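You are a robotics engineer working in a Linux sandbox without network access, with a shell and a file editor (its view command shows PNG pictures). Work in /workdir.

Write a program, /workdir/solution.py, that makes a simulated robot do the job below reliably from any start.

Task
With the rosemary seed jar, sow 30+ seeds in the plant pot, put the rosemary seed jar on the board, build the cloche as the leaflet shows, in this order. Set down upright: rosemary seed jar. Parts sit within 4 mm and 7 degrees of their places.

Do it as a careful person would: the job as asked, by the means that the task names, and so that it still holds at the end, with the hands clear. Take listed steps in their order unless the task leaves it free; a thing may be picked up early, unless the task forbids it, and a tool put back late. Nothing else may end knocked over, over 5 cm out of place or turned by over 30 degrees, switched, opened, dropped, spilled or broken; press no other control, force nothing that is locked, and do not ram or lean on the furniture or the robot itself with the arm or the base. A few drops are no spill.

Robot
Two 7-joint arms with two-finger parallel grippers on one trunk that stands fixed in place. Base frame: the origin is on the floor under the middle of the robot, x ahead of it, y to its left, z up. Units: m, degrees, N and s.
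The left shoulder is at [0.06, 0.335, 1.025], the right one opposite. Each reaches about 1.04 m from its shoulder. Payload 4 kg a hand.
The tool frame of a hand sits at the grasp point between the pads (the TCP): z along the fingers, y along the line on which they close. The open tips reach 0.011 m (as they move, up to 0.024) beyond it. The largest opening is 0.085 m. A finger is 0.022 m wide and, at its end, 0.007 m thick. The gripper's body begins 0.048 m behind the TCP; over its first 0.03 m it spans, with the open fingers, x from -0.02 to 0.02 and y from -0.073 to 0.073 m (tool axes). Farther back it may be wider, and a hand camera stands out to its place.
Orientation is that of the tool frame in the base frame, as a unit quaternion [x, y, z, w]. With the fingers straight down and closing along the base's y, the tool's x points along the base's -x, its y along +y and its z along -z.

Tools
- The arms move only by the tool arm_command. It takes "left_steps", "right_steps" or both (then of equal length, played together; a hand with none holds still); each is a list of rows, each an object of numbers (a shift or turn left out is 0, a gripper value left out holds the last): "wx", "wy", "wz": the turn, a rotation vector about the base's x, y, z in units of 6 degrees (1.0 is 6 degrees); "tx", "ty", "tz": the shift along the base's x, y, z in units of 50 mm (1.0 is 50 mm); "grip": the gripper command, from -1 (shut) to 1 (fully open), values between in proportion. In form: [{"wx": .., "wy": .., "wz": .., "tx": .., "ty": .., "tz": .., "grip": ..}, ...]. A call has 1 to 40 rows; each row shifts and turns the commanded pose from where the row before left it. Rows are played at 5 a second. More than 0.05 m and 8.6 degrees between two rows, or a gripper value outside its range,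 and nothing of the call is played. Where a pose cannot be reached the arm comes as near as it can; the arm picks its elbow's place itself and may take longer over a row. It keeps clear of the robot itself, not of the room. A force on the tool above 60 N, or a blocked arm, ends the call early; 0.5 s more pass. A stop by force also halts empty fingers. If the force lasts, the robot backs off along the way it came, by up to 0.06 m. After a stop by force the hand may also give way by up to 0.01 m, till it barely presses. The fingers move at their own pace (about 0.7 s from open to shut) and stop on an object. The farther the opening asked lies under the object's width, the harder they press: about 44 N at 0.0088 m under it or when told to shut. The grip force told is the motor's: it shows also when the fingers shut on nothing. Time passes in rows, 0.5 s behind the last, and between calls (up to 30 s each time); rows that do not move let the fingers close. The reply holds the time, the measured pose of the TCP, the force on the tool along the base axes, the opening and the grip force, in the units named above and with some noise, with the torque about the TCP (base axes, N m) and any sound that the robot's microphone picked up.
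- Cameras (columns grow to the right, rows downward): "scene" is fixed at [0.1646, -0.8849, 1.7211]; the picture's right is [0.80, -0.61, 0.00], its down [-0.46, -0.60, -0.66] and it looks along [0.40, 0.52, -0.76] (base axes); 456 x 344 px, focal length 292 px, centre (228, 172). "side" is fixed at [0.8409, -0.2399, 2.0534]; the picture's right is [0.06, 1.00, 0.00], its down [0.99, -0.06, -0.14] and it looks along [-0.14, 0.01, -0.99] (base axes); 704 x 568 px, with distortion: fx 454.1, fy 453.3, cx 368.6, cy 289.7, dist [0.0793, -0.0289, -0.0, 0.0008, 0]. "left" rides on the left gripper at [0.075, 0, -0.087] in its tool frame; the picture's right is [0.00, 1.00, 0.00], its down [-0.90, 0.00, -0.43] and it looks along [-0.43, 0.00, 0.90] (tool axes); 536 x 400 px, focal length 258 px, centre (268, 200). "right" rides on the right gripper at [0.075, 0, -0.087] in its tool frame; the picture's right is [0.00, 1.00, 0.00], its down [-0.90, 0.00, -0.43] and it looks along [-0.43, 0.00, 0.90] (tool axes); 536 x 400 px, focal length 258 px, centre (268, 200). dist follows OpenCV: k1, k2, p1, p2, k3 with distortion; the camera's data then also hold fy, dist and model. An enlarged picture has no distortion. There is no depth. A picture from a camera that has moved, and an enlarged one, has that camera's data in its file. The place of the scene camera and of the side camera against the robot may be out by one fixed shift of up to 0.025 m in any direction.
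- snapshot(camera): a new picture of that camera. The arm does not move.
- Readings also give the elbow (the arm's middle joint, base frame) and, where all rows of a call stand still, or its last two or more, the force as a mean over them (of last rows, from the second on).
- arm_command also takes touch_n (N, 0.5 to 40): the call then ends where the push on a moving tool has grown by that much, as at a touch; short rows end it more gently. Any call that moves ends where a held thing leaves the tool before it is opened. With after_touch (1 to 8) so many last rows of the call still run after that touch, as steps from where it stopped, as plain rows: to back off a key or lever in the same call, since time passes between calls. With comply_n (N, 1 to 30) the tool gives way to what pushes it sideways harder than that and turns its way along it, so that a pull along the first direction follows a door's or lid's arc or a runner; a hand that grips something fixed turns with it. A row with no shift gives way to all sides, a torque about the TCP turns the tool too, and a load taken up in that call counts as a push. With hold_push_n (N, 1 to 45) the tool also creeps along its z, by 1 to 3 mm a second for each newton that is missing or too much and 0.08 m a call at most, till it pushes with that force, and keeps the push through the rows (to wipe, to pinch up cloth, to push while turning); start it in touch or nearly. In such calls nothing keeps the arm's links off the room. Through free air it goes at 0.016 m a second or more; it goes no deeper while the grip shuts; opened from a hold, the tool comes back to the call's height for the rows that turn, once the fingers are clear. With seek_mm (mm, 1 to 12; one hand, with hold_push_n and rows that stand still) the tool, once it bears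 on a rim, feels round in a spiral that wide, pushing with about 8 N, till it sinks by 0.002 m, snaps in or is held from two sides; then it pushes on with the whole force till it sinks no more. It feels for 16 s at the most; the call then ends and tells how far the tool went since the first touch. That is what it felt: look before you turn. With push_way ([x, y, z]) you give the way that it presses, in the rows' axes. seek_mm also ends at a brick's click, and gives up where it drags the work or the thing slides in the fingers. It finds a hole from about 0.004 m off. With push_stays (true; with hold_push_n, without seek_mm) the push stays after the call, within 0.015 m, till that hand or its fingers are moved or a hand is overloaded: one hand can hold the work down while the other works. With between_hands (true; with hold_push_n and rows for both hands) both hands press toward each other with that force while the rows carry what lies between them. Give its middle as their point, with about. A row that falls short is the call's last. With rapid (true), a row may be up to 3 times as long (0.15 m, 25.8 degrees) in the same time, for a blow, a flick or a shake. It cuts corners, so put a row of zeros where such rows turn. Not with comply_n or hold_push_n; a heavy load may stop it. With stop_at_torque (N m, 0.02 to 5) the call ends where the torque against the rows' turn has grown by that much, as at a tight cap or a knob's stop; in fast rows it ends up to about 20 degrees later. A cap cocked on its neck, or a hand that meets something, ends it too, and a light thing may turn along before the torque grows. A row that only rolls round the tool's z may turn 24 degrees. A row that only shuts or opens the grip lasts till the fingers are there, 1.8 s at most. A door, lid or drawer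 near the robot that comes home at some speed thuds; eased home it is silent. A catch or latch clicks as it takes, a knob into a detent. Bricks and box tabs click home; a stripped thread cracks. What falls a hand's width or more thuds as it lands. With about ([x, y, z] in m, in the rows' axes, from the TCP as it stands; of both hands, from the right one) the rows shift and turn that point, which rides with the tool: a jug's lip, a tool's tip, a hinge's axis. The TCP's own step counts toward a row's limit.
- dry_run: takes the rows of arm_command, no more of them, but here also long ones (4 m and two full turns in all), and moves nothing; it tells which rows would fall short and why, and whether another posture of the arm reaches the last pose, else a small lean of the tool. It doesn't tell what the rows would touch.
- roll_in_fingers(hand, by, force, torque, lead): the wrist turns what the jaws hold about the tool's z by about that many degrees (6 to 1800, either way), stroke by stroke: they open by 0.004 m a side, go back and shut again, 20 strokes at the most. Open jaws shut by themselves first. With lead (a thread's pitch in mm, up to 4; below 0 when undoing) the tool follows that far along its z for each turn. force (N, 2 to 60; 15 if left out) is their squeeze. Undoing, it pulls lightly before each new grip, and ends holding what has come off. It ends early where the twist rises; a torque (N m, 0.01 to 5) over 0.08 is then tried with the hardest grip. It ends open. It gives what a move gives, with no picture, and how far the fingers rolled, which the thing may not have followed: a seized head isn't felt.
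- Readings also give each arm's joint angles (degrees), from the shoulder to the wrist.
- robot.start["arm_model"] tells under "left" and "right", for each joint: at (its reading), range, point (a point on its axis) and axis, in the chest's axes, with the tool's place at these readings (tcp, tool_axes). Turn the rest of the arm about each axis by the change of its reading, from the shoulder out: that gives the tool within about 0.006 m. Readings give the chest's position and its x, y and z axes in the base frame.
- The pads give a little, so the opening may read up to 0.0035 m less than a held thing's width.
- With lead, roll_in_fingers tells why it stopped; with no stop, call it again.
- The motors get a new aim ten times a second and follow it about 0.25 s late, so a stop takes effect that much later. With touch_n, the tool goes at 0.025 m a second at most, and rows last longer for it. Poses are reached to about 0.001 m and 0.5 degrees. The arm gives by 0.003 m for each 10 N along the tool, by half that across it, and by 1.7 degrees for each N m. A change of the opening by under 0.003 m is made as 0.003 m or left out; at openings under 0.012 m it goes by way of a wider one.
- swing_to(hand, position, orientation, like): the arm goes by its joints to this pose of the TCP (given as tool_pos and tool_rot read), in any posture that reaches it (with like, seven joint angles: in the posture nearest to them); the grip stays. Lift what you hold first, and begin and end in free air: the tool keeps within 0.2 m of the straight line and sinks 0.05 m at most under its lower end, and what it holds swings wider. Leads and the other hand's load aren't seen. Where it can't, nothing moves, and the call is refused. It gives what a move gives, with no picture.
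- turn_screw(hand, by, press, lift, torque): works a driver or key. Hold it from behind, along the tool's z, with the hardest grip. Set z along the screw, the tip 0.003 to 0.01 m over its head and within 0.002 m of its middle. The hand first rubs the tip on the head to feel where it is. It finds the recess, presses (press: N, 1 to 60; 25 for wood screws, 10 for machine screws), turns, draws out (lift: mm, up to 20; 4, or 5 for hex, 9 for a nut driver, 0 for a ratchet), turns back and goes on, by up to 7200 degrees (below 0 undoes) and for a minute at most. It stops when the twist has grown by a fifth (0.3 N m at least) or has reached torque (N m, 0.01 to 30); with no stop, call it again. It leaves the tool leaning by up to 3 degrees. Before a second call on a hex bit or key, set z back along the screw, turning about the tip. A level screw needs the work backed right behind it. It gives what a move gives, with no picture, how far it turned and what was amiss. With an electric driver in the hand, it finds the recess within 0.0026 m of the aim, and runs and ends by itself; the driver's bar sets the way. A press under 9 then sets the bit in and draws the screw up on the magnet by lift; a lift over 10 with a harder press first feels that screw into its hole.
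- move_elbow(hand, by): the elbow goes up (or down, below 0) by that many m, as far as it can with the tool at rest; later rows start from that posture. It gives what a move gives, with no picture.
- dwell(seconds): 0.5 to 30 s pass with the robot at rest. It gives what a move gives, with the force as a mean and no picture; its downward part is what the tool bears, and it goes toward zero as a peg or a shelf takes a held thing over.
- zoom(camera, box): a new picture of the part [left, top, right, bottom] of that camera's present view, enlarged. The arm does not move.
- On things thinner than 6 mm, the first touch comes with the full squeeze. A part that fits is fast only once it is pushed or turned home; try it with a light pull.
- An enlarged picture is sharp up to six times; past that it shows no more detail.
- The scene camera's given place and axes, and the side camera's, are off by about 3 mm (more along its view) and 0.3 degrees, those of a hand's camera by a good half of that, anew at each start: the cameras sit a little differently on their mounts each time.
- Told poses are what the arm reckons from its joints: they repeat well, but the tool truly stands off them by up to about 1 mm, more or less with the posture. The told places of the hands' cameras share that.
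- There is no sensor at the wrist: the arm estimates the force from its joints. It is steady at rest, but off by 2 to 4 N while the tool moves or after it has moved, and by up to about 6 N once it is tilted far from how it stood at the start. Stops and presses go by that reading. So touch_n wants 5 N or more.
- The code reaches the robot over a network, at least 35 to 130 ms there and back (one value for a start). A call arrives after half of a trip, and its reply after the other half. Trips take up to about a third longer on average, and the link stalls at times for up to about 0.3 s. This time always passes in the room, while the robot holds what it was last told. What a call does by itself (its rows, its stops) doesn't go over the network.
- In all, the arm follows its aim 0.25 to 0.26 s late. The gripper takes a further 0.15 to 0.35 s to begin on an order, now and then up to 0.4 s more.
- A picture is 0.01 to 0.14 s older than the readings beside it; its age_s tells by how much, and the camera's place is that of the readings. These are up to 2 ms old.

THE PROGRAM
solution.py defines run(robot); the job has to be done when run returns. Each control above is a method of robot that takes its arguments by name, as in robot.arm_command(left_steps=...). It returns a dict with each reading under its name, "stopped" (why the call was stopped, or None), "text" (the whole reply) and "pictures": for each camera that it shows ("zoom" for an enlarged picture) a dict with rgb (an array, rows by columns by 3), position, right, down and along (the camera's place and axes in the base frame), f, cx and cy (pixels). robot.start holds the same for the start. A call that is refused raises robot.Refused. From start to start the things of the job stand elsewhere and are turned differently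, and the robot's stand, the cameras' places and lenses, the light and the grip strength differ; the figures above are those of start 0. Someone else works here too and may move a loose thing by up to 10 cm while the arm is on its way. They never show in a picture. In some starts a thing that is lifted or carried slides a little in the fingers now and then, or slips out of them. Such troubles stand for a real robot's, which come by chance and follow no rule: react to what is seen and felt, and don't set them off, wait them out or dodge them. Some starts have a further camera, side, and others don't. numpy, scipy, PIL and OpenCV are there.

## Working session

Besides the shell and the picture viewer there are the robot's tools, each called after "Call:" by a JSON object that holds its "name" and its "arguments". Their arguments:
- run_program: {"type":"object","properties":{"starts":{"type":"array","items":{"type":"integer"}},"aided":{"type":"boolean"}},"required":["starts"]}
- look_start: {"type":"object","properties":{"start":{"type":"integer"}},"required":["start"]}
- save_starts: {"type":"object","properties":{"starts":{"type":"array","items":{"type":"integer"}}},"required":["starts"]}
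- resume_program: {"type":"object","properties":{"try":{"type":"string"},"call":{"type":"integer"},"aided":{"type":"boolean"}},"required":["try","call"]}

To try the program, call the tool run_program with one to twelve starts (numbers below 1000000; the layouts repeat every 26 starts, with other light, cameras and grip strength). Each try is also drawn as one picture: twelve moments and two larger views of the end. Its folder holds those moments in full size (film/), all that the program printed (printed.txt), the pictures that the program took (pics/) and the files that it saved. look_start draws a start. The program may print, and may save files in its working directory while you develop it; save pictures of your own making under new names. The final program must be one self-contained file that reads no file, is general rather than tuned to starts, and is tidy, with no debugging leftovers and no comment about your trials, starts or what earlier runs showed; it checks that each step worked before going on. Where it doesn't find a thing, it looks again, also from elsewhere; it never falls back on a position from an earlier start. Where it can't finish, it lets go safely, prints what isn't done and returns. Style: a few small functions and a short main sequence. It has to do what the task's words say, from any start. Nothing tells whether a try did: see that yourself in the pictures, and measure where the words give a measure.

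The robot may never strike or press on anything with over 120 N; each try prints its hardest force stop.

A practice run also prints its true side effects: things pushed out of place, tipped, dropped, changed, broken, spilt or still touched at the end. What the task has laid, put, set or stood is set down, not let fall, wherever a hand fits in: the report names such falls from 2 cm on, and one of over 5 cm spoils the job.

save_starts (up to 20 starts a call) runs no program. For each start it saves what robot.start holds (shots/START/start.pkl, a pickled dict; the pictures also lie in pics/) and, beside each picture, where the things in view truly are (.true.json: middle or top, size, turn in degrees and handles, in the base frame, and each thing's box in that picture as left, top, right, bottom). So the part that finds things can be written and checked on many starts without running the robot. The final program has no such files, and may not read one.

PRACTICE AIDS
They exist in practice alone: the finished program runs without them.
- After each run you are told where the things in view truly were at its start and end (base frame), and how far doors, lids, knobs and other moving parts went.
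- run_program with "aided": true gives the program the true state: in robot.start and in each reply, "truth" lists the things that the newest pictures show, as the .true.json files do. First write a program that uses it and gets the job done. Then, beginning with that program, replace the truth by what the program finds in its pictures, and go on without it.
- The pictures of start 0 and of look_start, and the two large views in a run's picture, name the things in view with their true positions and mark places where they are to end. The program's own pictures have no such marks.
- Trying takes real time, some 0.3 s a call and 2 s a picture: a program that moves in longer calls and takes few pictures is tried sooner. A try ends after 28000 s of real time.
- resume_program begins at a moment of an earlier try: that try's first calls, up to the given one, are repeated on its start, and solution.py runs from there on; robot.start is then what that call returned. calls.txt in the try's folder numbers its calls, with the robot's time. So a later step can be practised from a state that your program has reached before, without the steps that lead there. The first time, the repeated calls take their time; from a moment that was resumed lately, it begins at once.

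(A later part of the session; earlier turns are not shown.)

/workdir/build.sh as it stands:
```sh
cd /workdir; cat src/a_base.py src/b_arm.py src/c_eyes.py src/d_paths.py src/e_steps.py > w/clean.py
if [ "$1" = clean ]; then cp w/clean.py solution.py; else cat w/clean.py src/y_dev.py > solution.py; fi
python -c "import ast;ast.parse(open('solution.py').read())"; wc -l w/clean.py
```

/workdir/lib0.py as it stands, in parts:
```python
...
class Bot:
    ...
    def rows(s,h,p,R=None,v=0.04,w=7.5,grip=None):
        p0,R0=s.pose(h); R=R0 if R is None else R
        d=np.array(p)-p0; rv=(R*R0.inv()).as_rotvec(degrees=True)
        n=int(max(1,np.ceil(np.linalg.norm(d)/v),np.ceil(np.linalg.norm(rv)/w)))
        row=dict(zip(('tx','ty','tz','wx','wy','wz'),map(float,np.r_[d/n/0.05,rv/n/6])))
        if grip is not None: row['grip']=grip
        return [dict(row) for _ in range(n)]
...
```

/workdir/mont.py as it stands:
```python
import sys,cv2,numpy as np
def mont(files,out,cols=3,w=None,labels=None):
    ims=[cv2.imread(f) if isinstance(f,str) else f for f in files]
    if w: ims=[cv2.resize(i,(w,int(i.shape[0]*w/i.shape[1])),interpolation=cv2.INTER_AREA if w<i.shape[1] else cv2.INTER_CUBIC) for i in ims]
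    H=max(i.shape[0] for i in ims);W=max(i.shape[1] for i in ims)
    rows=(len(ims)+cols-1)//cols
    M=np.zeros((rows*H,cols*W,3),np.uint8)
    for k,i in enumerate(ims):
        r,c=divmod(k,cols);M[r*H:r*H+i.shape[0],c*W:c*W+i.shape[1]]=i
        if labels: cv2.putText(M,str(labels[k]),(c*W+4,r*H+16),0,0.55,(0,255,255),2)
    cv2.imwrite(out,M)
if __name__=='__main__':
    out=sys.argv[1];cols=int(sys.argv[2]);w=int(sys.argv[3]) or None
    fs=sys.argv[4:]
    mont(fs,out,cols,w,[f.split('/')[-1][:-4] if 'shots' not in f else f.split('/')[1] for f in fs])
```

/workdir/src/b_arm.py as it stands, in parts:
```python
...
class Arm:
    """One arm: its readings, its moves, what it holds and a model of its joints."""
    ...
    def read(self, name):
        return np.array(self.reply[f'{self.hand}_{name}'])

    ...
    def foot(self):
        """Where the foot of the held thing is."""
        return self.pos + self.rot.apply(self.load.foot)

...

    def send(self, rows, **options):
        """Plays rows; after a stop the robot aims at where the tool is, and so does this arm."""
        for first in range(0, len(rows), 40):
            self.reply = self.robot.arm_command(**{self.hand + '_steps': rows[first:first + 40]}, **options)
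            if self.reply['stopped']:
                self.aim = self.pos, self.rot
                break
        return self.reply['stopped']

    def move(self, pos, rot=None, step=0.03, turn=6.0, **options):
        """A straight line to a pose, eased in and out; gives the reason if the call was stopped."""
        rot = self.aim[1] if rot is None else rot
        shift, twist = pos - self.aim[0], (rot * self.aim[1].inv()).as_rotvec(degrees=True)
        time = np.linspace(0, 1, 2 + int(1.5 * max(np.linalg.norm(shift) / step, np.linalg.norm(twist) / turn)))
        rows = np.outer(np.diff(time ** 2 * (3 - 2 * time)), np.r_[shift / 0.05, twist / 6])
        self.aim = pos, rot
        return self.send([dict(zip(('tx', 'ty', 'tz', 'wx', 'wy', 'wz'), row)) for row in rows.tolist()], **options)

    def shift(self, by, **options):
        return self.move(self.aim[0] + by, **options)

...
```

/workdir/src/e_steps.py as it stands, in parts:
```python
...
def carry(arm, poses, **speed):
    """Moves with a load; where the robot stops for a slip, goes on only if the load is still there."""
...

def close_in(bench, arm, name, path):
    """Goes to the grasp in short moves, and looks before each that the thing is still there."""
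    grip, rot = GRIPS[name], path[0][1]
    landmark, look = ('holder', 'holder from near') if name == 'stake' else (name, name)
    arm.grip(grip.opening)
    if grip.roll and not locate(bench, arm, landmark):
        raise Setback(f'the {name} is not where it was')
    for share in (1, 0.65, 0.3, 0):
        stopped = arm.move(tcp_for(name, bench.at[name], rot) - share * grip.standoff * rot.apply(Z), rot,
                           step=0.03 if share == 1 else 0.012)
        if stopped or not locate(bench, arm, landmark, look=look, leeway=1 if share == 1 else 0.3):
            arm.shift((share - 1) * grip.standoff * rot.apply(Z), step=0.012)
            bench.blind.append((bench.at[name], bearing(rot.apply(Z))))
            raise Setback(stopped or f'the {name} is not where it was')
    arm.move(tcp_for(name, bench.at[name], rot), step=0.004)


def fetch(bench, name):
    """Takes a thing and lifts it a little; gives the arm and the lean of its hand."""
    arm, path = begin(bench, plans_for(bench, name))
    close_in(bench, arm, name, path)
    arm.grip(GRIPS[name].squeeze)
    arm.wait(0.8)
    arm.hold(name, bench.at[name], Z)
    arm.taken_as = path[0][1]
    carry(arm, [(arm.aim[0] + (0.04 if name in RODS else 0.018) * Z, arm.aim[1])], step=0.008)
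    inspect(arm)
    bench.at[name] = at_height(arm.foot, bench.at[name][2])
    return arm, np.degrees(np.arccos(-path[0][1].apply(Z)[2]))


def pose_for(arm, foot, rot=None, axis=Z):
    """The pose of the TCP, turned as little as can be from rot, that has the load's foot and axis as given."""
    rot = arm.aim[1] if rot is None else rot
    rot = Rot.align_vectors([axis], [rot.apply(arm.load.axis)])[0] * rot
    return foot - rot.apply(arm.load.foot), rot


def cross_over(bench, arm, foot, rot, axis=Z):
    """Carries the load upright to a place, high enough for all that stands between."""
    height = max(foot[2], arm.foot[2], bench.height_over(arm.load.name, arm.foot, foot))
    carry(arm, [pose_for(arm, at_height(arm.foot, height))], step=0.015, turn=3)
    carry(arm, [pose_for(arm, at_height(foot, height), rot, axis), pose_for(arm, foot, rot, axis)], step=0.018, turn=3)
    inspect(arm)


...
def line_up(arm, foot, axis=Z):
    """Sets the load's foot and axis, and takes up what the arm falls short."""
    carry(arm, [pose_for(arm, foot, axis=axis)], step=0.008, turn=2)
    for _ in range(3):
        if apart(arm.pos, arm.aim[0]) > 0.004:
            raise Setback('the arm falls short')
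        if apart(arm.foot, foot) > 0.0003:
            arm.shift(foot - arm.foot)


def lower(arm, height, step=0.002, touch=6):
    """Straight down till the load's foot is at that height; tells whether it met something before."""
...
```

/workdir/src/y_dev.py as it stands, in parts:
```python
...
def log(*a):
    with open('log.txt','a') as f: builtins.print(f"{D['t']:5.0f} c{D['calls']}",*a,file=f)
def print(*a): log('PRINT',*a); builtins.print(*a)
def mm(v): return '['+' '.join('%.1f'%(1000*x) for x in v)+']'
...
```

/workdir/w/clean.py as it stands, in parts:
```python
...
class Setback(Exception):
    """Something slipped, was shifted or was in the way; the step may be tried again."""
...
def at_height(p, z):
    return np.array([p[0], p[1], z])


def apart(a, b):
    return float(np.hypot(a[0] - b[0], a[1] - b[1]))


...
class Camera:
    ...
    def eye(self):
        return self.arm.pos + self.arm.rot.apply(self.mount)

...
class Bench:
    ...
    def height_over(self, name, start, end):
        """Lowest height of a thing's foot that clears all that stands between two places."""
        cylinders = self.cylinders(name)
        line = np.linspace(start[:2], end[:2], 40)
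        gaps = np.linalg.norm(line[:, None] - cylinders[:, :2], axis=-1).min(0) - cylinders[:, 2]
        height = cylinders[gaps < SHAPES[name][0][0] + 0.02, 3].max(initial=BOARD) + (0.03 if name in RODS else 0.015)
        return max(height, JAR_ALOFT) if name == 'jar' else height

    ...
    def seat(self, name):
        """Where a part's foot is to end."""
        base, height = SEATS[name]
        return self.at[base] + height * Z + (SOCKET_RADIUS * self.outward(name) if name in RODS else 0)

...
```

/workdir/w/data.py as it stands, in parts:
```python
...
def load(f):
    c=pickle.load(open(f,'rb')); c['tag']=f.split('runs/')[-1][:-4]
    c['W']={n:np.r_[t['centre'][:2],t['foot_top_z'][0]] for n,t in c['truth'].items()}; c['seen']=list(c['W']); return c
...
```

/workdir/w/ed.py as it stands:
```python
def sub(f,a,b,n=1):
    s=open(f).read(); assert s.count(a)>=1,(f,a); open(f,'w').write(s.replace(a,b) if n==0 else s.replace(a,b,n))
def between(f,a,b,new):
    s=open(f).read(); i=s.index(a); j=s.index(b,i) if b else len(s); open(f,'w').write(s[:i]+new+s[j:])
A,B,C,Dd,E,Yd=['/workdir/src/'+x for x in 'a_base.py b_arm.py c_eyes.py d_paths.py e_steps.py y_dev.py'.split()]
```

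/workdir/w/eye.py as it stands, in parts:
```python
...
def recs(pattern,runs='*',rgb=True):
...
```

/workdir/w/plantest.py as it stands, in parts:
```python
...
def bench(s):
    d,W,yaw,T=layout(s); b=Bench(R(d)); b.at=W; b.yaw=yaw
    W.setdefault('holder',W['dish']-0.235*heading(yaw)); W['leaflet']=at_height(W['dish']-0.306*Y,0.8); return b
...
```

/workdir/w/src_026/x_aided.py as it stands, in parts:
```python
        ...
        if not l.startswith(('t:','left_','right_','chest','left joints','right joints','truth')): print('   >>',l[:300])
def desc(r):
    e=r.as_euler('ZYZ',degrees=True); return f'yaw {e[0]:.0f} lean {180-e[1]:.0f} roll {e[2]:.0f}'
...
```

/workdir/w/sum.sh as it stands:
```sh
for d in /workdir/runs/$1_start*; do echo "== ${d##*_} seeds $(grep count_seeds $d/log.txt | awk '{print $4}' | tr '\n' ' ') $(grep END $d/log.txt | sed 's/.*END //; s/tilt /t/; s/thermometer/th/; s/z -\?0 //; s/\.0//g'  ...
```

Call:
{"name": "run_program", "arguments": {"starts": [73,69,77,80], "aided": true}}

```text
start 73: the program ran to its end; ended at 1061 s after 552 calls; force stops 0; side effects: none; picture: runs/033_start73/film.png
truly, at the start (base frame, m): rosemary seed jar middle [0.651, 0.405, 0.843], turned -90.0 degrees; plant pot middle [0.882, -0.076, 0.846], turned -137.0 degrees; board top [0.617, 0.039, 0.808], turned 87.0 degrees; cloche dish middle [0.617, 0.039, 0.826], turned 87.0 degrees; plant stake middle [0.65, -0.2, 0.869], turned 87.0 degrees; stem thermometer middle [0.563, -0.196, 0.869], turned 87.0 degrees; clear dome middle [0.626, 0.234, 0.901], turned 87.0 degrees; vent plug middle [0.56, -0.108, 0.82], turned 87.0 degrees; stake holder middle [0.606, -0.195, 0.823], turned 87.0 degrees; cloche board middle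 [0.617, 0.039, 0.804], turned 87.0 degrees
truly, at the end (base frame, m): rosemary seed jar middle [0.631, -0.109, 0.851], turned -81.0 degrees; plant pot middle [0.616, 0.041, 0.878], turned -126.0 degrees; board top [0.617, 0.039, 0.808], turned 87.0 degrees; cloche dish middle [0.617, 0.04, 0.826], turned 87.0 degrees; plant stake middle [0.614, -0.019, 0.872], turned 87.0 degrees; stem thermometer middle [0.623, 0.099, 0.872], turned 132.0 degrees; clear dome middle [0.616, 0.039, 0.908], turned 63.0 degrees; vent plug middle [0.616, 0.039, 1.001], turned 128.0 degrees; cloche board middle [0.617, 0.039, 0.804], turned 87.0 degrees; stake holder middle [0.606, -0.195, 0.823], turned 88.0 degrees
truly, parts that move: seed drawer slides from 0 (shut) to 300 (open) mm: 0 at the start, 0 to 0 on the way, 0 at the end; kitchen scale tare button slides from 0 (shut) to 2 (open) mm: -0 at the start, -0 to -0 on the way, -0 at the end; label drawer slides from 0 (shut) to 300 (open) mm: 0 at the start, 0 to 0 on the way, 0 at the end; mister nozzle turns from 0 (shut) to 90 (open) degrees: 90 at the start, 90 to 90 on the way, 90 at the end; mister trigger turns from 0 (shut) to 20 (open) degrees: -0 at the start, -0 to -0 on the way, -0 at the end; cloth drawer slides from 0 (shut) to 300 (open) mm: 0 at the start, 0 to 0 on the way, 0 at the end
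Setback: the pot is not where it was.
Setback: the dish was moved.
Setback: the stake socket is not where it was.
Setback: the thermometer socket is not where it was.
Setback: the dome has slipped.
Setback: the dish is not where it was.
Setback: the dome is not where it was.
Done: the seeds are sown, the jar is on the board and the cloche is built.

start 69: the program ran to its end; ended at 1051 s after 522 calls; force stops 0; side effects: none; picture: runs/033_start69/film.png
truly, at the start (base frame, m): rosemary seed jar middle [0.626, 0.253, 0.843], turned -86.0 degrees; plant pot middle [0.791, -0.174, 0.846], turned 148.0 degrees; board top [0.562, -0.096, 0.808], turned -91.0 degrees; cloche dish middle [0.562, -0.096, 0.826], turned -91.0 degrees; plant stake middle [0.522, 0.137, 0.869], turned -91.0 degrees; stem thermometer middle [0.615, 0.14, 0.869], turned -91.0 degrees; clear dome middle [0.557, -0.291, 0.901], turned -91.0 degrees; vent plug middle [0.615, 0.052, 0.82], turned -91.0 degrees; cloche board middle [0.562, -0.096, 0.804], turned -91.0 degrees; stake holder middle [0.567, 0.139, 0.823], turned -91.0 degrees
truly, at the end (base frame, m): rosemary seed jar middle [0.507, 0.038, 0.851], turned -79.0 degrees; plant pot middle [0.562, -0.097, 0.878], turned 161.0 degrees; board top [0.562, -0.096, 0.808], turned -91.0 degrees; cloche dish middle [0.562, -0.097, 0.826], turned -91.0 degrees; plant stake middle [0.563, -0.038, 0.872], turned -91.0 degrees; stem thermometer middle [0.56, -0.158, 0.872], turned -103.0 degrees; clear dome middle [0.561, -0.097, 0.908], turned -71.0 degrees; vent plug middle [0.561, -0.098, 1.001], turned -140.0 degrees; cloche board middle [0.562, -0.096, 0.804], turned -91.0 degrees; stake holder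 middle [0.564, 0.143, 0.823], turned -88.0 degrees
truly, parts that move: seed drawer slides from 0 (shut) to 300 (open) mm: 0 at the start, 0 to 0 on the way, 0 at the end; label drawer slides from 0 (shut) to 300 (open) mm: 0 at the start, 0 to 0 on the way, 0 at the end; mister nozzle turns from 0 (shut) to 90 (open) degrees: 90 at the start, 90 to 90 on the way, 90 at the end; mister trigger turns from 0 (shut) to 20 (open) degrees: -0 at the start, -0 to -0 on the way, -0 at the end
Setback: the pot is not where it was.
Setback: the dish was moved.
Setback: the stake has slipped.
Setback: the stake socket is not where it was.
Setback: the thermometer socket is not where it was.
Setback: the dish is not where it was.
Setback: the dome is not where it was.
Done: the seeds are sown, the jar is on the board and the cloche is built.

start 77: the program ran to its end; ended at 1036 s after 509 calls; force stops 0; side effects: none; picture: runs/033_start77/film.png
truly, at the start (base frame, m): rosemary seed jar middle [0.733, 0.283, 0.843], turned -94.0 degrees; plant pot middle [0.899, -0.053, 0.846], turned 93.0 degrees; board top [0.653, -0.102, 0.808], turned 95.0 degrees; cloche dish middle [0.653, -0.102, 0.826], turned 95.0 degrees; plant stake middle [0.716, -0.335, 0.869], turned 95.0 degrees; stem thermometer middle [0.629, -0.343, 0.869], turned 94.0 degrees; clear dome middle [0.637, 0.092, 0.901], turned 95.0 degrees; vent plug middle [0.615, -0.256, 0.82], turned 95.0 degrees
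truly, at the end (base frame, m): rosemary seed jar middle [0.683, -0.25, 0.851], turned -143.0 degrees; plant pot middle [0.651, -0.101, 0.878], turned 93.0 degrees; board top [0.653, -0.102, 0.808], turned 95.0 degrees; cloche dish middle [0.653, -0.102, 0.826], turned 95.0 degrees; plant stake middle [0.657, -0.16, 0.872], turned 95.0 degrees; stem thermometer middle [0.649, -0.041, 0.872], turned 135.0 degrees; clear dome middle [0.651, -0.103, 0.908], turned 94.0 degrees; vent plug middle [0.652, -0.103, 1.001], turned 155.0 degrees; cloche board middle [0.653, -0.102, 0.804], turned 95.0 degrees; stake holder middle [0.672, -0.336, 0.823], turned 95.0 degrees
truly, parts that move: seed drawer slides from 0 (shut) to 300 (open) mm: 0 at the start, 0 to 0 on the way, 0 at the end; kitchen scale tare button slides from 0 (shut) to 2 (open) mm: -0 at the start, -0 to -0 on the way, -0 at the end; label drawer slides from 0 (shut) to 300 (open) mm: 0 at the start, 0 to 0 on the way, 0 at the end; mister nozzle turns from 0 (shut) to 90 (open) degrees: 90 at the start, 90 to 90 on the way, 90 at the end; mister trigger turns from 0 (shut) to 20 (open) degrees: -0 at the start, -0 to -0 on the way, -0 at the end; cloth drawer slides from 0 (shut) to 300 (open) mm: 0 at the start, 0 to 0 on the way, 0 at the end
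Setback: the pot is not where it was.
Setback: the dish was moved.
Setback: the stake socket is not where it was.
Setback: the thermometer socket is not where it was.
Setback: the dish is not where it was.
Setback: the dome is not where it was.
Done: the seeds are sown, the jar is on the board and the cloche is built.

start 80: the program ran to its end; ended at 702 s after 278 calls; force stops 0; side effects: none; picture: runs/033_start80/film.png
truly, at the start (base frame, m): rosemary seed jar middle [0.68, 0.309, 0.843], turned -92.0 degrees; plant pot middle [0.893, -0.04, 0.846], turned 154.0 degrees; board top [0.665, -0.085, 0.81], turned 95.0 degrees; cloche dish middle [0.665, -0.085, 0.828], turned 95.0 degrees; plant stake middle [0.729, -0.318, 0.872], turned 95.0 degrees; stem thermometer middle [0.637, -0.325, 0.871], turned 95.0 degrees; clear dome middle [0.647, 0.109, 0.903], turned 95.0 degrees; vent plug middle [0.628, -0.239, 0.822], turned 95.0 degrees; cloche board middle [0.665, -0.085, 0.806], turned 95.0 degrees; stake holder middle [0.685, -0.319, 0.825], turned 95.0 degrees
truly, at the end (base frame, m): rosemary seed jar middle [0.676, 0.313, 0.843], turned -94.0 degrees; plant pot middle [0.893, -0.04, 0.846], turned 154.0 degrees; board top [0.665, -0.085, 0.81], turned 95.0 degrees; cloche dish middle [0.665, -0.085, 0.828], turned 95.0 degrees; plant stake middle [0.729, -0.318, 0.872], turned 95.0 degrees; stem thermometer middle [0.637, -0.325, 0.871], turned 95.0 degrees; clear dome middle [0.648, 0.11, 0.903], turned 95.0 degrees; vent plug middle [0.628, -0.239, 0.822], turned 95.0 degrees
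truly, parts that move: seed drawer slides from 0 (shut) to 300 (open) mm: 0 at the start, 0 to 0 on the way, 0 at the end; label drawer slides from 0 (shut) to 300 (open) mm: 0 at the start, 0 to 0 on the way, 0 at the end; mister nozzle turns from 0 (shut) to 90 (open) degrees: 90 at the start, 90 to 90 on the way, 90 at the end; mister trigger turns from 0 (shut) to 20 (open) degrees: -0 at the start, -0 to -0 on the way, -0 at the end
Setback: the pot is not where it was.
Setback: the jar caught on something.
Setback: the jar caught on something.
Setback: the arm falls short.
Stopped: the jar could not be put in its place. Not done: jar, pot, stake, thermometer, dome, plug.
```

```bash
cd /workdir && sh w/sum.sh 033 | cut -c1-200; cat runs/033_start80/log.txt | grep -v "see .*[0-9]_jar\|see .*_pot" | cut -c1-150 | head -70
```

```text
== start69 seeds 198  pot [0 0] t0;stake [-0 0.5] t0;th [-1 -2.5] t4;dome [-1 0] t0;plug [-1 -1] t0;
== start73 seeds 105  pot [-1 1] t0;stake [0.1 -0.6] t0;th [2.9 0.6] z -1 t5;dome [-1 -1] t0;plug [-1 -1] t0;
== start77 seeds 227  pot [-2 1] t0;stake [-1.1 0.3] t0;th [1.1 2.7] z -1 t4;dome [-2 -1] t0;plug [-1 -1] t0;
== start80 seeds  pot [228 45] z -32 t0;stake [58.9 -174.7] t3;th [-22.9 -298.3] z -2 t5;dome [-17 195] z -7 t1;plug [-37 -154] z -180 t1;
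   17 c3 begin ('left', 'y0 l36', ['l0', 'r0', 'r1'])
   17 c8   see 002_dish 0.53 0.72 d [3.6 -1.9 0.0] err [2.6 -2.9 0.0] 
   17 c9   see 003_sockets 0.65 d [-1.3 -0.1 0.0] err [1.3 -3.0 0.0] dyaw -0.1 
   17 c10   see 004_board 0.70 d [-0.7 -0.2 0.0] err [1.9 -3.1 0.0] dyaw 0.0 
   17 c11   see 005_thermometer 0.73 1.00 d [9.8 -6.5 0.0] err [2.9 -8.5 -1.0] tilt 6.5/5 
   17 c12   see 006_holder 0.51 d [7.4 2.8 0.0]  
   17 c13   see 007_dome 0.59 0.85 d [-0.3 1.9 0.0] err [0.7 -1.1 0.0] 
   17 c14   see 008_plug 0.51 0.99 d [1.2 0.2 0.0] err [1.2 -2.8 -1.0] 
   58 c18 begin ('right', 'y12 l70', ['l6', 'r2', 'l1'])
   75 c33   see 016_held-jar 0.57 0.77 d [-0.2 -0.2 -0.2] err [-0.2 -0.5 -0.7] tilt 0.2/0 w 38.4 f 16.9
   94 c37   see 017_held-jar 0.62 0.93 d [0.3 0.2 -0.2] err [0.0 0.2 -1.0] tilt 0.3/0 w 38.4 f 17.4
  102 c43 INJECT pot
  111 c48 PRINT Setback: the pot is not where it was.
  132 c53 lower (False, 'foot 0.7995 aim 0.7968', [0.1, -0.2, 6.5])
  160 c58 begin ('left', 'y0 l36', ['r4204', 'l0', 'r0', 'r1'])
  192 c66 begin ('right', 'y12 l70', ['l5', 'r2', 'l1'])
  208 c81   see 027_held-jar 0.60 0.73 d [0.1 0.8 0.5] err [0.1 -0.6 -0.0] tilt 0.5/0 w 38.4 f 16.3
  227 c85   see 028_held-jar 0.61 0.97 d [0.1 -0.3 -0.4] err [0.0 -0.4 -0.7] tilt 0.4/0 w 38.4 f 16.7
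  263 c108   see 030_held-jar 0.61 0.99 d [0.1 -0.2 0.1] err [0.0 -0.9 2.1] tilt 5.4/5 w 38.4 f 16.5
  271 c112   see 031_held-jar 0.61 1.00 d [-0.1 0.1 0.4] err [0.0 -0.9 2.8] tilt 5.7/6 w 38.4 f 16.7
  271 c112 bring_over ('y-36 l71', ['r4110', 'r7'])
  282 c117   see 032_held-jar 0.60 1.00 d [-0.1 0.5 0.0] err [0.1 -0.4 2.4] tilt 5.9/6 w 38.4 f 16.6
  289 c122 stop: stopped in row 7 (right hand): the force on the tool changed F [-0.6, 2.0, 2.5] w 0.0384 []
  289 c122 lower (True, 'foot 0.8121 aim 0.8030', [-0.6, 2.0, 2.5])
  289 c123   see 033_held-jar 0.62 1.00 d [0.3 -0.3 -0.1] err [-0.2 -0.9 3.1] tilt 5.7/6 w 38.4 f 16.6
  289 c123 PRINT Setback: the jar caught on something.
  317 c128 stop: stopped in row 24 (right hand): the force on the tool change F [-0.1, 1.1, 4.7] w 0.0384 []
  317 c128 lower (True, 'foot 0.8001 aim 0.7961', [-0.1, 1.1, 4.7])
  344 c133 begin ('left', 'y0 l36', ['l0', 'r0', 'r1'])
  377 c141 begin ('right', 'y12 l70', ['l5', 'r2', 'l1'])
  394 c156   see 042_held-jar 0.59 0.81 d [-0.2 -0.3 0.1] err [0.2 0.3 -0.9] tilt 0.2/0 w 38.4 f 16.3
  413 c160   see 043_held-jar 0.60 0.94 d [-0.3 -0.2 -0.2] err [0.7 0.3 -0.7] tilt 0.3/0 w 38.4 f 17.1
  449 c183   see 045_held-jar 0.59 0.98 d [-0.0 0.1 0.0] err [-0.3 -0.7 1.6] tilt 5.5/6 w 38.4 f 16.3
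  457 c187   see 046_held-jar 0.61 1.00 d [-0.5 0.6 -0.5] err [0.2 -0.9 1.6] tilt 6.2/6 w 38.4 f 16.9
  457 c187 bring_over ('y-36 l71', ['r4132', 'r7'])
  468 c192   see 047_held-jar 0.58 1.00 d [0.7 -1.0 0.6] err [-0.3 -1.0 3.4] tilt 6.5/7 w 38.4 f 16.2
  474 c196 stop: stopped in row 7 (right hand): the force on the tool changed F [1.4, -0.4, 1.6] w 0.0384 []
  474 c196 lower (True, 'foot 0.8119 aim 0.8030', [1.4, -0.4, 1.6])
  474 c197   see 048_held-jar 0.61 1.00 d [-0.5 0.4 -0.2] err [0.4 -1.2 2.7] tilt 5.9/6 w 38.4 f 16.0
  474 c197 PRINT Setback: the jar caught on something.
  502 c202 lower (False, 'foot 0.7994 aim 0.7967', [-0.9, 0.9, 4.9])
  525 c207 begin ('left', 'y0 l36', ['l0', 'r0', 'r1'])
  558 c215 begin ('right', 'y12 l70', ['l4', 'r2', 'l1'])
  575 c230   see 057_held-jar 0.58 0.76 d [-0.7 0.8 0.2] err [-0.1 0.2 -0.5] tilt 0.3/0 w 38.4 f 17.1
  594 c234   see 058_held-jar 0.63 0.95 d [0.2 -0.5 -0.2] err [0.1 -0.5 -0.9] tilt 0.6/0 w 38.4 f 17.0
  630 c257   see 060_held-jar 0.63 1.00 d [0.3 -0.1 0.0] err [0.2 -1.0 1.4] tilt 5.8/6 w 38.4 f 17.0
  639 c261   see 061_held-jar 0.60 1.00 d [-0.4 0.1 0.0] err [0.2 -0.5 2.1] tilt 6.0/6 w 38.4 f 16.9
  639 c261 bring_over ('y-36 l71', ['r3812', 'r7'])
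  648 c262 PRINT Setback: the arm falls short.
  675 c267 stop: stopped in row 25 (right hand): the force on the tool change F [-0.1, 2.0, 3.8] w 0.0384 []
  675 c267 lower (True, 'foot 0.8014 aim 0.7964', [-0.1, 2.0, 3.8])
  699 c272 begin ('left', 'y0 l36', ['l0', 'r0', 'r1'])
  699 c278 PRINT Stopped: the jar could not be put in its place. Not done: jar, pot, stake, thermometer, dome, plug.
  699 c278 END pot [228.0 45.0] z -32 tilt 0
  699 c278 END stake [58.9 -174.7] z -0 tilt 3
  699 c278 END thermometer [-22.9 -298.3] z -2 tilt 5
  699 c278 END dome [-17.0 195.0] z -7 tilt 1
  699 c278 END plug [-37.0 -154.0] z -180 tilt 1
```

View /workdir/runs/033_start80/001_whole.png

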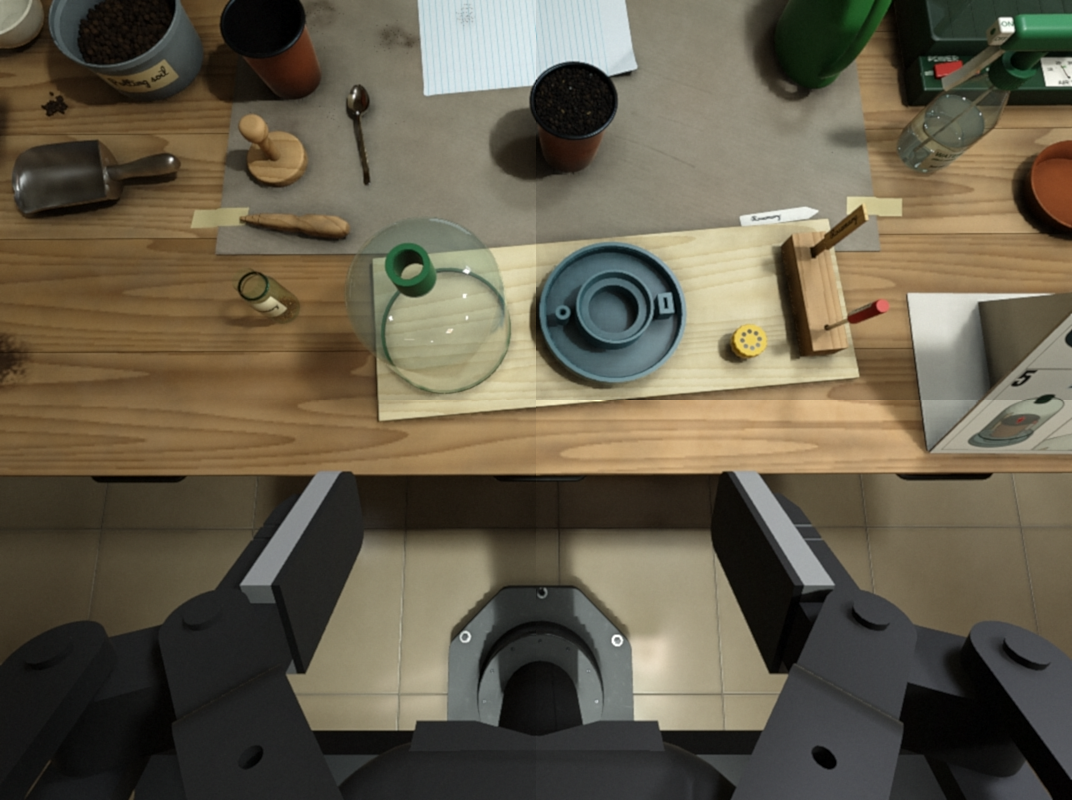

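```bash
cd /workdir && python - <<'E'
exec(open('/workdir/w/eye.py').read())
for r in ('033_start80','033_start77','033_start73','033_start69','025_start65'):
    A=[c for c in recs('*',r,False) if c.get('load')=='jar'][:10]
    print(r,' | '.join('%s %s t%s'%(c['tag'].split('/')[1][:8],np.round(Rot.from_quat(c['quat']).as_euler('ZYZ',degrees=True),0).astype(int).tolist(),c['truth'].get('jar',{}).get('tilt')) for c in A))
E
sed -n '84,112p' runs/033_start80/calls.txt | tr '\n' ';'; ls runs/033_start80/film
```

```text
033_start80 016_held [12, 110, 180] t0 | 017_held [-12, 110, 180] t0 | 018_pot [-12, 105, 100] t76 | 027_held [12, 110, 180] t0 | 028_held [-12, 110, -180] t0 | 029_pot [-12, 104, 100] t76 | 030_held [-12, 109, -174] t5 | 031_held [-36, 109, -174] t6 | 032_held [-36, 109, -174] t6 | 033_held [-36, 108, -174] t6
033_start77 016_held [12, 110, 180] t0 | 017_held [-12, 109, 180] t1 | 018_pot [-12, 105, 100] t76 | 027_held [12, 110, -180] t0 | 028_held [-12, 110, 180] t0 | 029_pot [-12, 105, 100] t76 | 030_held [-12, 88, 27] t148 | 031_held [-12, 110, -176] t3 | 032_held [-36, 109, -176] t3 | 033_held [-36, 109, -176] t4
033_start73 016_held [-60, 110, 180] t0 | 017_held [-36, 109, -180] t1 | 018_pot [-36, 105, -100] t76 | 027_held [-36, 110, 180] t0 | 028_held [-48, 109, -179] t1 | 029_pot [-48, 105, -100] t76 | 030_held [-48, 110, -180] t0 | 031_held [-36, 109, -180] t1 | 032_held [-36, 109, -180] t1 | 033_held [-36, 109, -180] t1
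033_start69 016_held [0, 110, 180] t0 | 017_held [-48, 110, -180] t0 | 018_pot [-48, 105, -100] t75 | 027_held [0, 110, -180] t0 | 028_held [-47, 110, -179] t1 | 029_pot [-48, 104, -100] t76 | 030_held [-48, 110, -180] t0 | 031_held [0, 110, -179] t1 | 032_held [0, 110, -179] t1 | 033_held [0, 110, -179] t1
025_start65 016_held [-48, 110, 180] t0 | 017_held [-47, 110, -179] t1 | 018_pot [-48, 105, 100] t76 | 019_held [-48, 110, -180] t0 | 020_held [24, 110, -179] t0 | 021_held [24, 110, -179] t0 | 022_held [24, 110, -180] t0
84 226.6 s arm_command;85 226.7 s zoom;86 229.0 s arm_command;87 230.6 s arm_command;88 232.2 s arm_command;89 233.9 s arm_command;90 235.5 s arm_command;91 235.6 s zoom;92 237.9 s arm_command;93 239.5 s arm_command;94 241.1 s arm_command;95 243.6 s arm_command;96 246.0 s arm_command;97 248.4 s arm_command;98 250.1 s dwell;99 251.5 s arm_command;100 252.9 s arm_command;101 254.3 s arm_command;102 255.8 s arm_command;103 257.2 s arm_command;104 258.6 s arm_command;105 260.0 s arm_command;106 261.4 s arm_command;107 263.1 s arm_command;108 263.2 s zoom;109 265.1 s arm_command;110 270.3 s arm_command;111 271.1 s arm_command;112 271.2 s zoom;00_0s.png
01_28s.png
02_70s.png
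03_105s.png
04_141s.png
05_191s.png
06_231s.png
07_286s.png
08_367s.png
09_457s.png
10_586s.png
11_702s.png
```

```bash
cd /workdir && python - <<'E'
import json,glob,pickle
out=[]
for d in sorted(glob.glob('shots/*'),key=lambda d:int(d.split('/')[1])):
    T={t['name']:t for f in glob.glob(d+'/pics/*.true.json') for t in json.load(open(f))['things']}
    k=T['cloche dish']; out.append('%s:%.3f,%.3f,%.3f,y%d'%(d[6:],*k['centre'][:2],k['foot_top_z'][0],k['yaw']))
print(' '.join(out))
for r in glob.glob('runs/*start54')+glob.glob('runs/*start28')+glob.glob('runs/*start80'):
    for f in glob.glob(r+'/002_dish.pkl'):
        T=pickle.load(open(f,'rb'))['truth']; print(r,T.get('dish'))
E
```

```text
0:0.656,-0.090,0.808,y-92 1:0.668,-0.042,0.808,y-89 2:0.665,-0.085,0.808,y95 3:0.616,0.029,0.808,y-91 4:0.617,-0.075,0.808,y-90 5:0.653,-0.031,0.808,y-91 6:0.612,-0.050,0.808,y-90 7:0.559,-0.049,0.808,y-89 8:0.622,-0.044,0.808,y-92 9:0.626,-0.018,0.808,y-90 10:0.633,-0.036,0.808,y-90 11:0.575,-0.032,0.808,y-89 12:0.563,0.021,0.808,y89 13:0.670,0.033,0.808,y-88 14:0.673,0.038,0.808,y-92 15:0.566,-0.055,0.808,y-90 16:0.614,-0.087,0.808,y-94 17:0.562,-0.096,0.808,y-91 18:0.660,0.016,0.808,y-90 19:0.623,0.007,0.808,y-92 20:0.665,0.063,0.808,y-86 21:0.617,0.039,0.808,y87 22:0.560,-0.089,0.808,y-88 23:0.609,-0.117,0.808,y-91 24:0.613,-0.103,0.808,y-90 25:0.653,-0.102,0.808,y95
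runs/022_start54 {'name': 'cloche dish', 'centre': [0.665, -0.085, 0.828], 'size': [0.168, 0.168, 0.037], 'yaw': 95.0, 'tilt': 1, 'foot_top_z': [0.808, 0.848]}
runs/020_start28 {'name': 'cloche dish', 'centre': [0.665, -0.085, 0.828], 'size': [0.168, 0.168, 0.037], 'yaw': 95.0, 'tilt': 1, 'foot_top_z': [0.808, 0.848]}
runs/033_start80 {'name': 'cloche dish', 'centre': [0.665, -0.085, 0.828], 'size': [0.168, 0.168, 0.037], 'yaw': 95.0, 'tilt': 1, 'foot_top_z': [0.808, 0.848]}
```

```bash
cd /workdir && rm -f src/x_aided.py && python - <<'E'
exec(open('w/ed.py').read())
between(B,"    def send(","    def move(",'''    def send(self, rows, **options):
        """Plays rows; where the tool is stopped or falls short, the robot aims at where it is, and so does this arm."""
        for first in range(0, len(rows), 40):
            self.reply = self.robot.arm_command(**{self.hand + '_steps': rows[first:first + 40]}, **options)
            if self.reply['stopped']:
                break
        off = np.linalg.norm(self.pos - self.aim[0]) > 0.005 or (self.rot * self.aim[1].inv()).magnitude() > 0.035
        if off or self.reply['stopped']:
            self.aim = self.pos, self.rot
        return self.reply['stopped']

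''')
sub(E,"""    bench.at[name] = at_height(arm.foot, bench.at[name][2])
""","""    bench.at[name] = at_height(arm.foot, bench.at[name][2])
    lift(arm, bench.height_over(name, arm.foot, bench.seat(name)))
""")
sub(E,'''"""Takes a thing and lifts it a little; gives''','''"""Takes a thing and lifts it; gives''')
between(E,"def pose_for(","def cross_over(","")
sub(E,"def close_in(",'''def pose_for(arm, foot, rot=None, axis=Z):
    """The pose of the TCP, turned as little as can be from rot, that has the load's foot and axis as given."""
    rot = arm.aim[1] if rot is None else rot
    rot = Rot.align_vectors([axis], [rot.apply(arm.load.axis)])[0] * rot
    return foot - rot.apply(arm.load.foot), rot


def lift(arm, height):
    if height > arm.foot[2] + 0.002:
        carry(arm, [pose_for(arm, at_height(arm.foot, height))], step=0.015, turn=3)


def close_in(''')
sub(E,"""    carry(arm, [pose_for(arm, at_height(arm.foot, height))], step=0.015, turn=3)
    carry(arm, [pose_for(arm, at_height(foot""","""    lift(arm, height)
    carry(arm, [pose_for(arm, at_height(foot""")
sub(E,"""        if apart(arm.pos, arm.aim[0]) > 0.004:
            raise Setback('the arm falls short')
        if apart(arm.foot, foot) > 0.0003:
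            arm.shift(foot - arm.foot)
""","""        if apart(arm.foot, foot) > 0.0003:
            arm.shift(foot - arm.foot, step=0.008)
    if apart(arm.foot, foot) > 0.002:
        raise Setback('the arm falls short')
""")
sub(Yd,"def desc(r):","""_send=Arm.send
def send(self,rows,**o):
    a=self.aim; r=_send(self,rows,**o)
    if not r and self.aim is not a: log('REBASE',mm(self.pos-a[0]),'%.1f'%np.degrees((self.rot*a[1].inv()).magnitude()),np.degrees(self.joints).round().tolist())
    return r
Arm.send=send
def desc(r):""")
E
sh build.sh
```

```text
1136 w/clean.py
```

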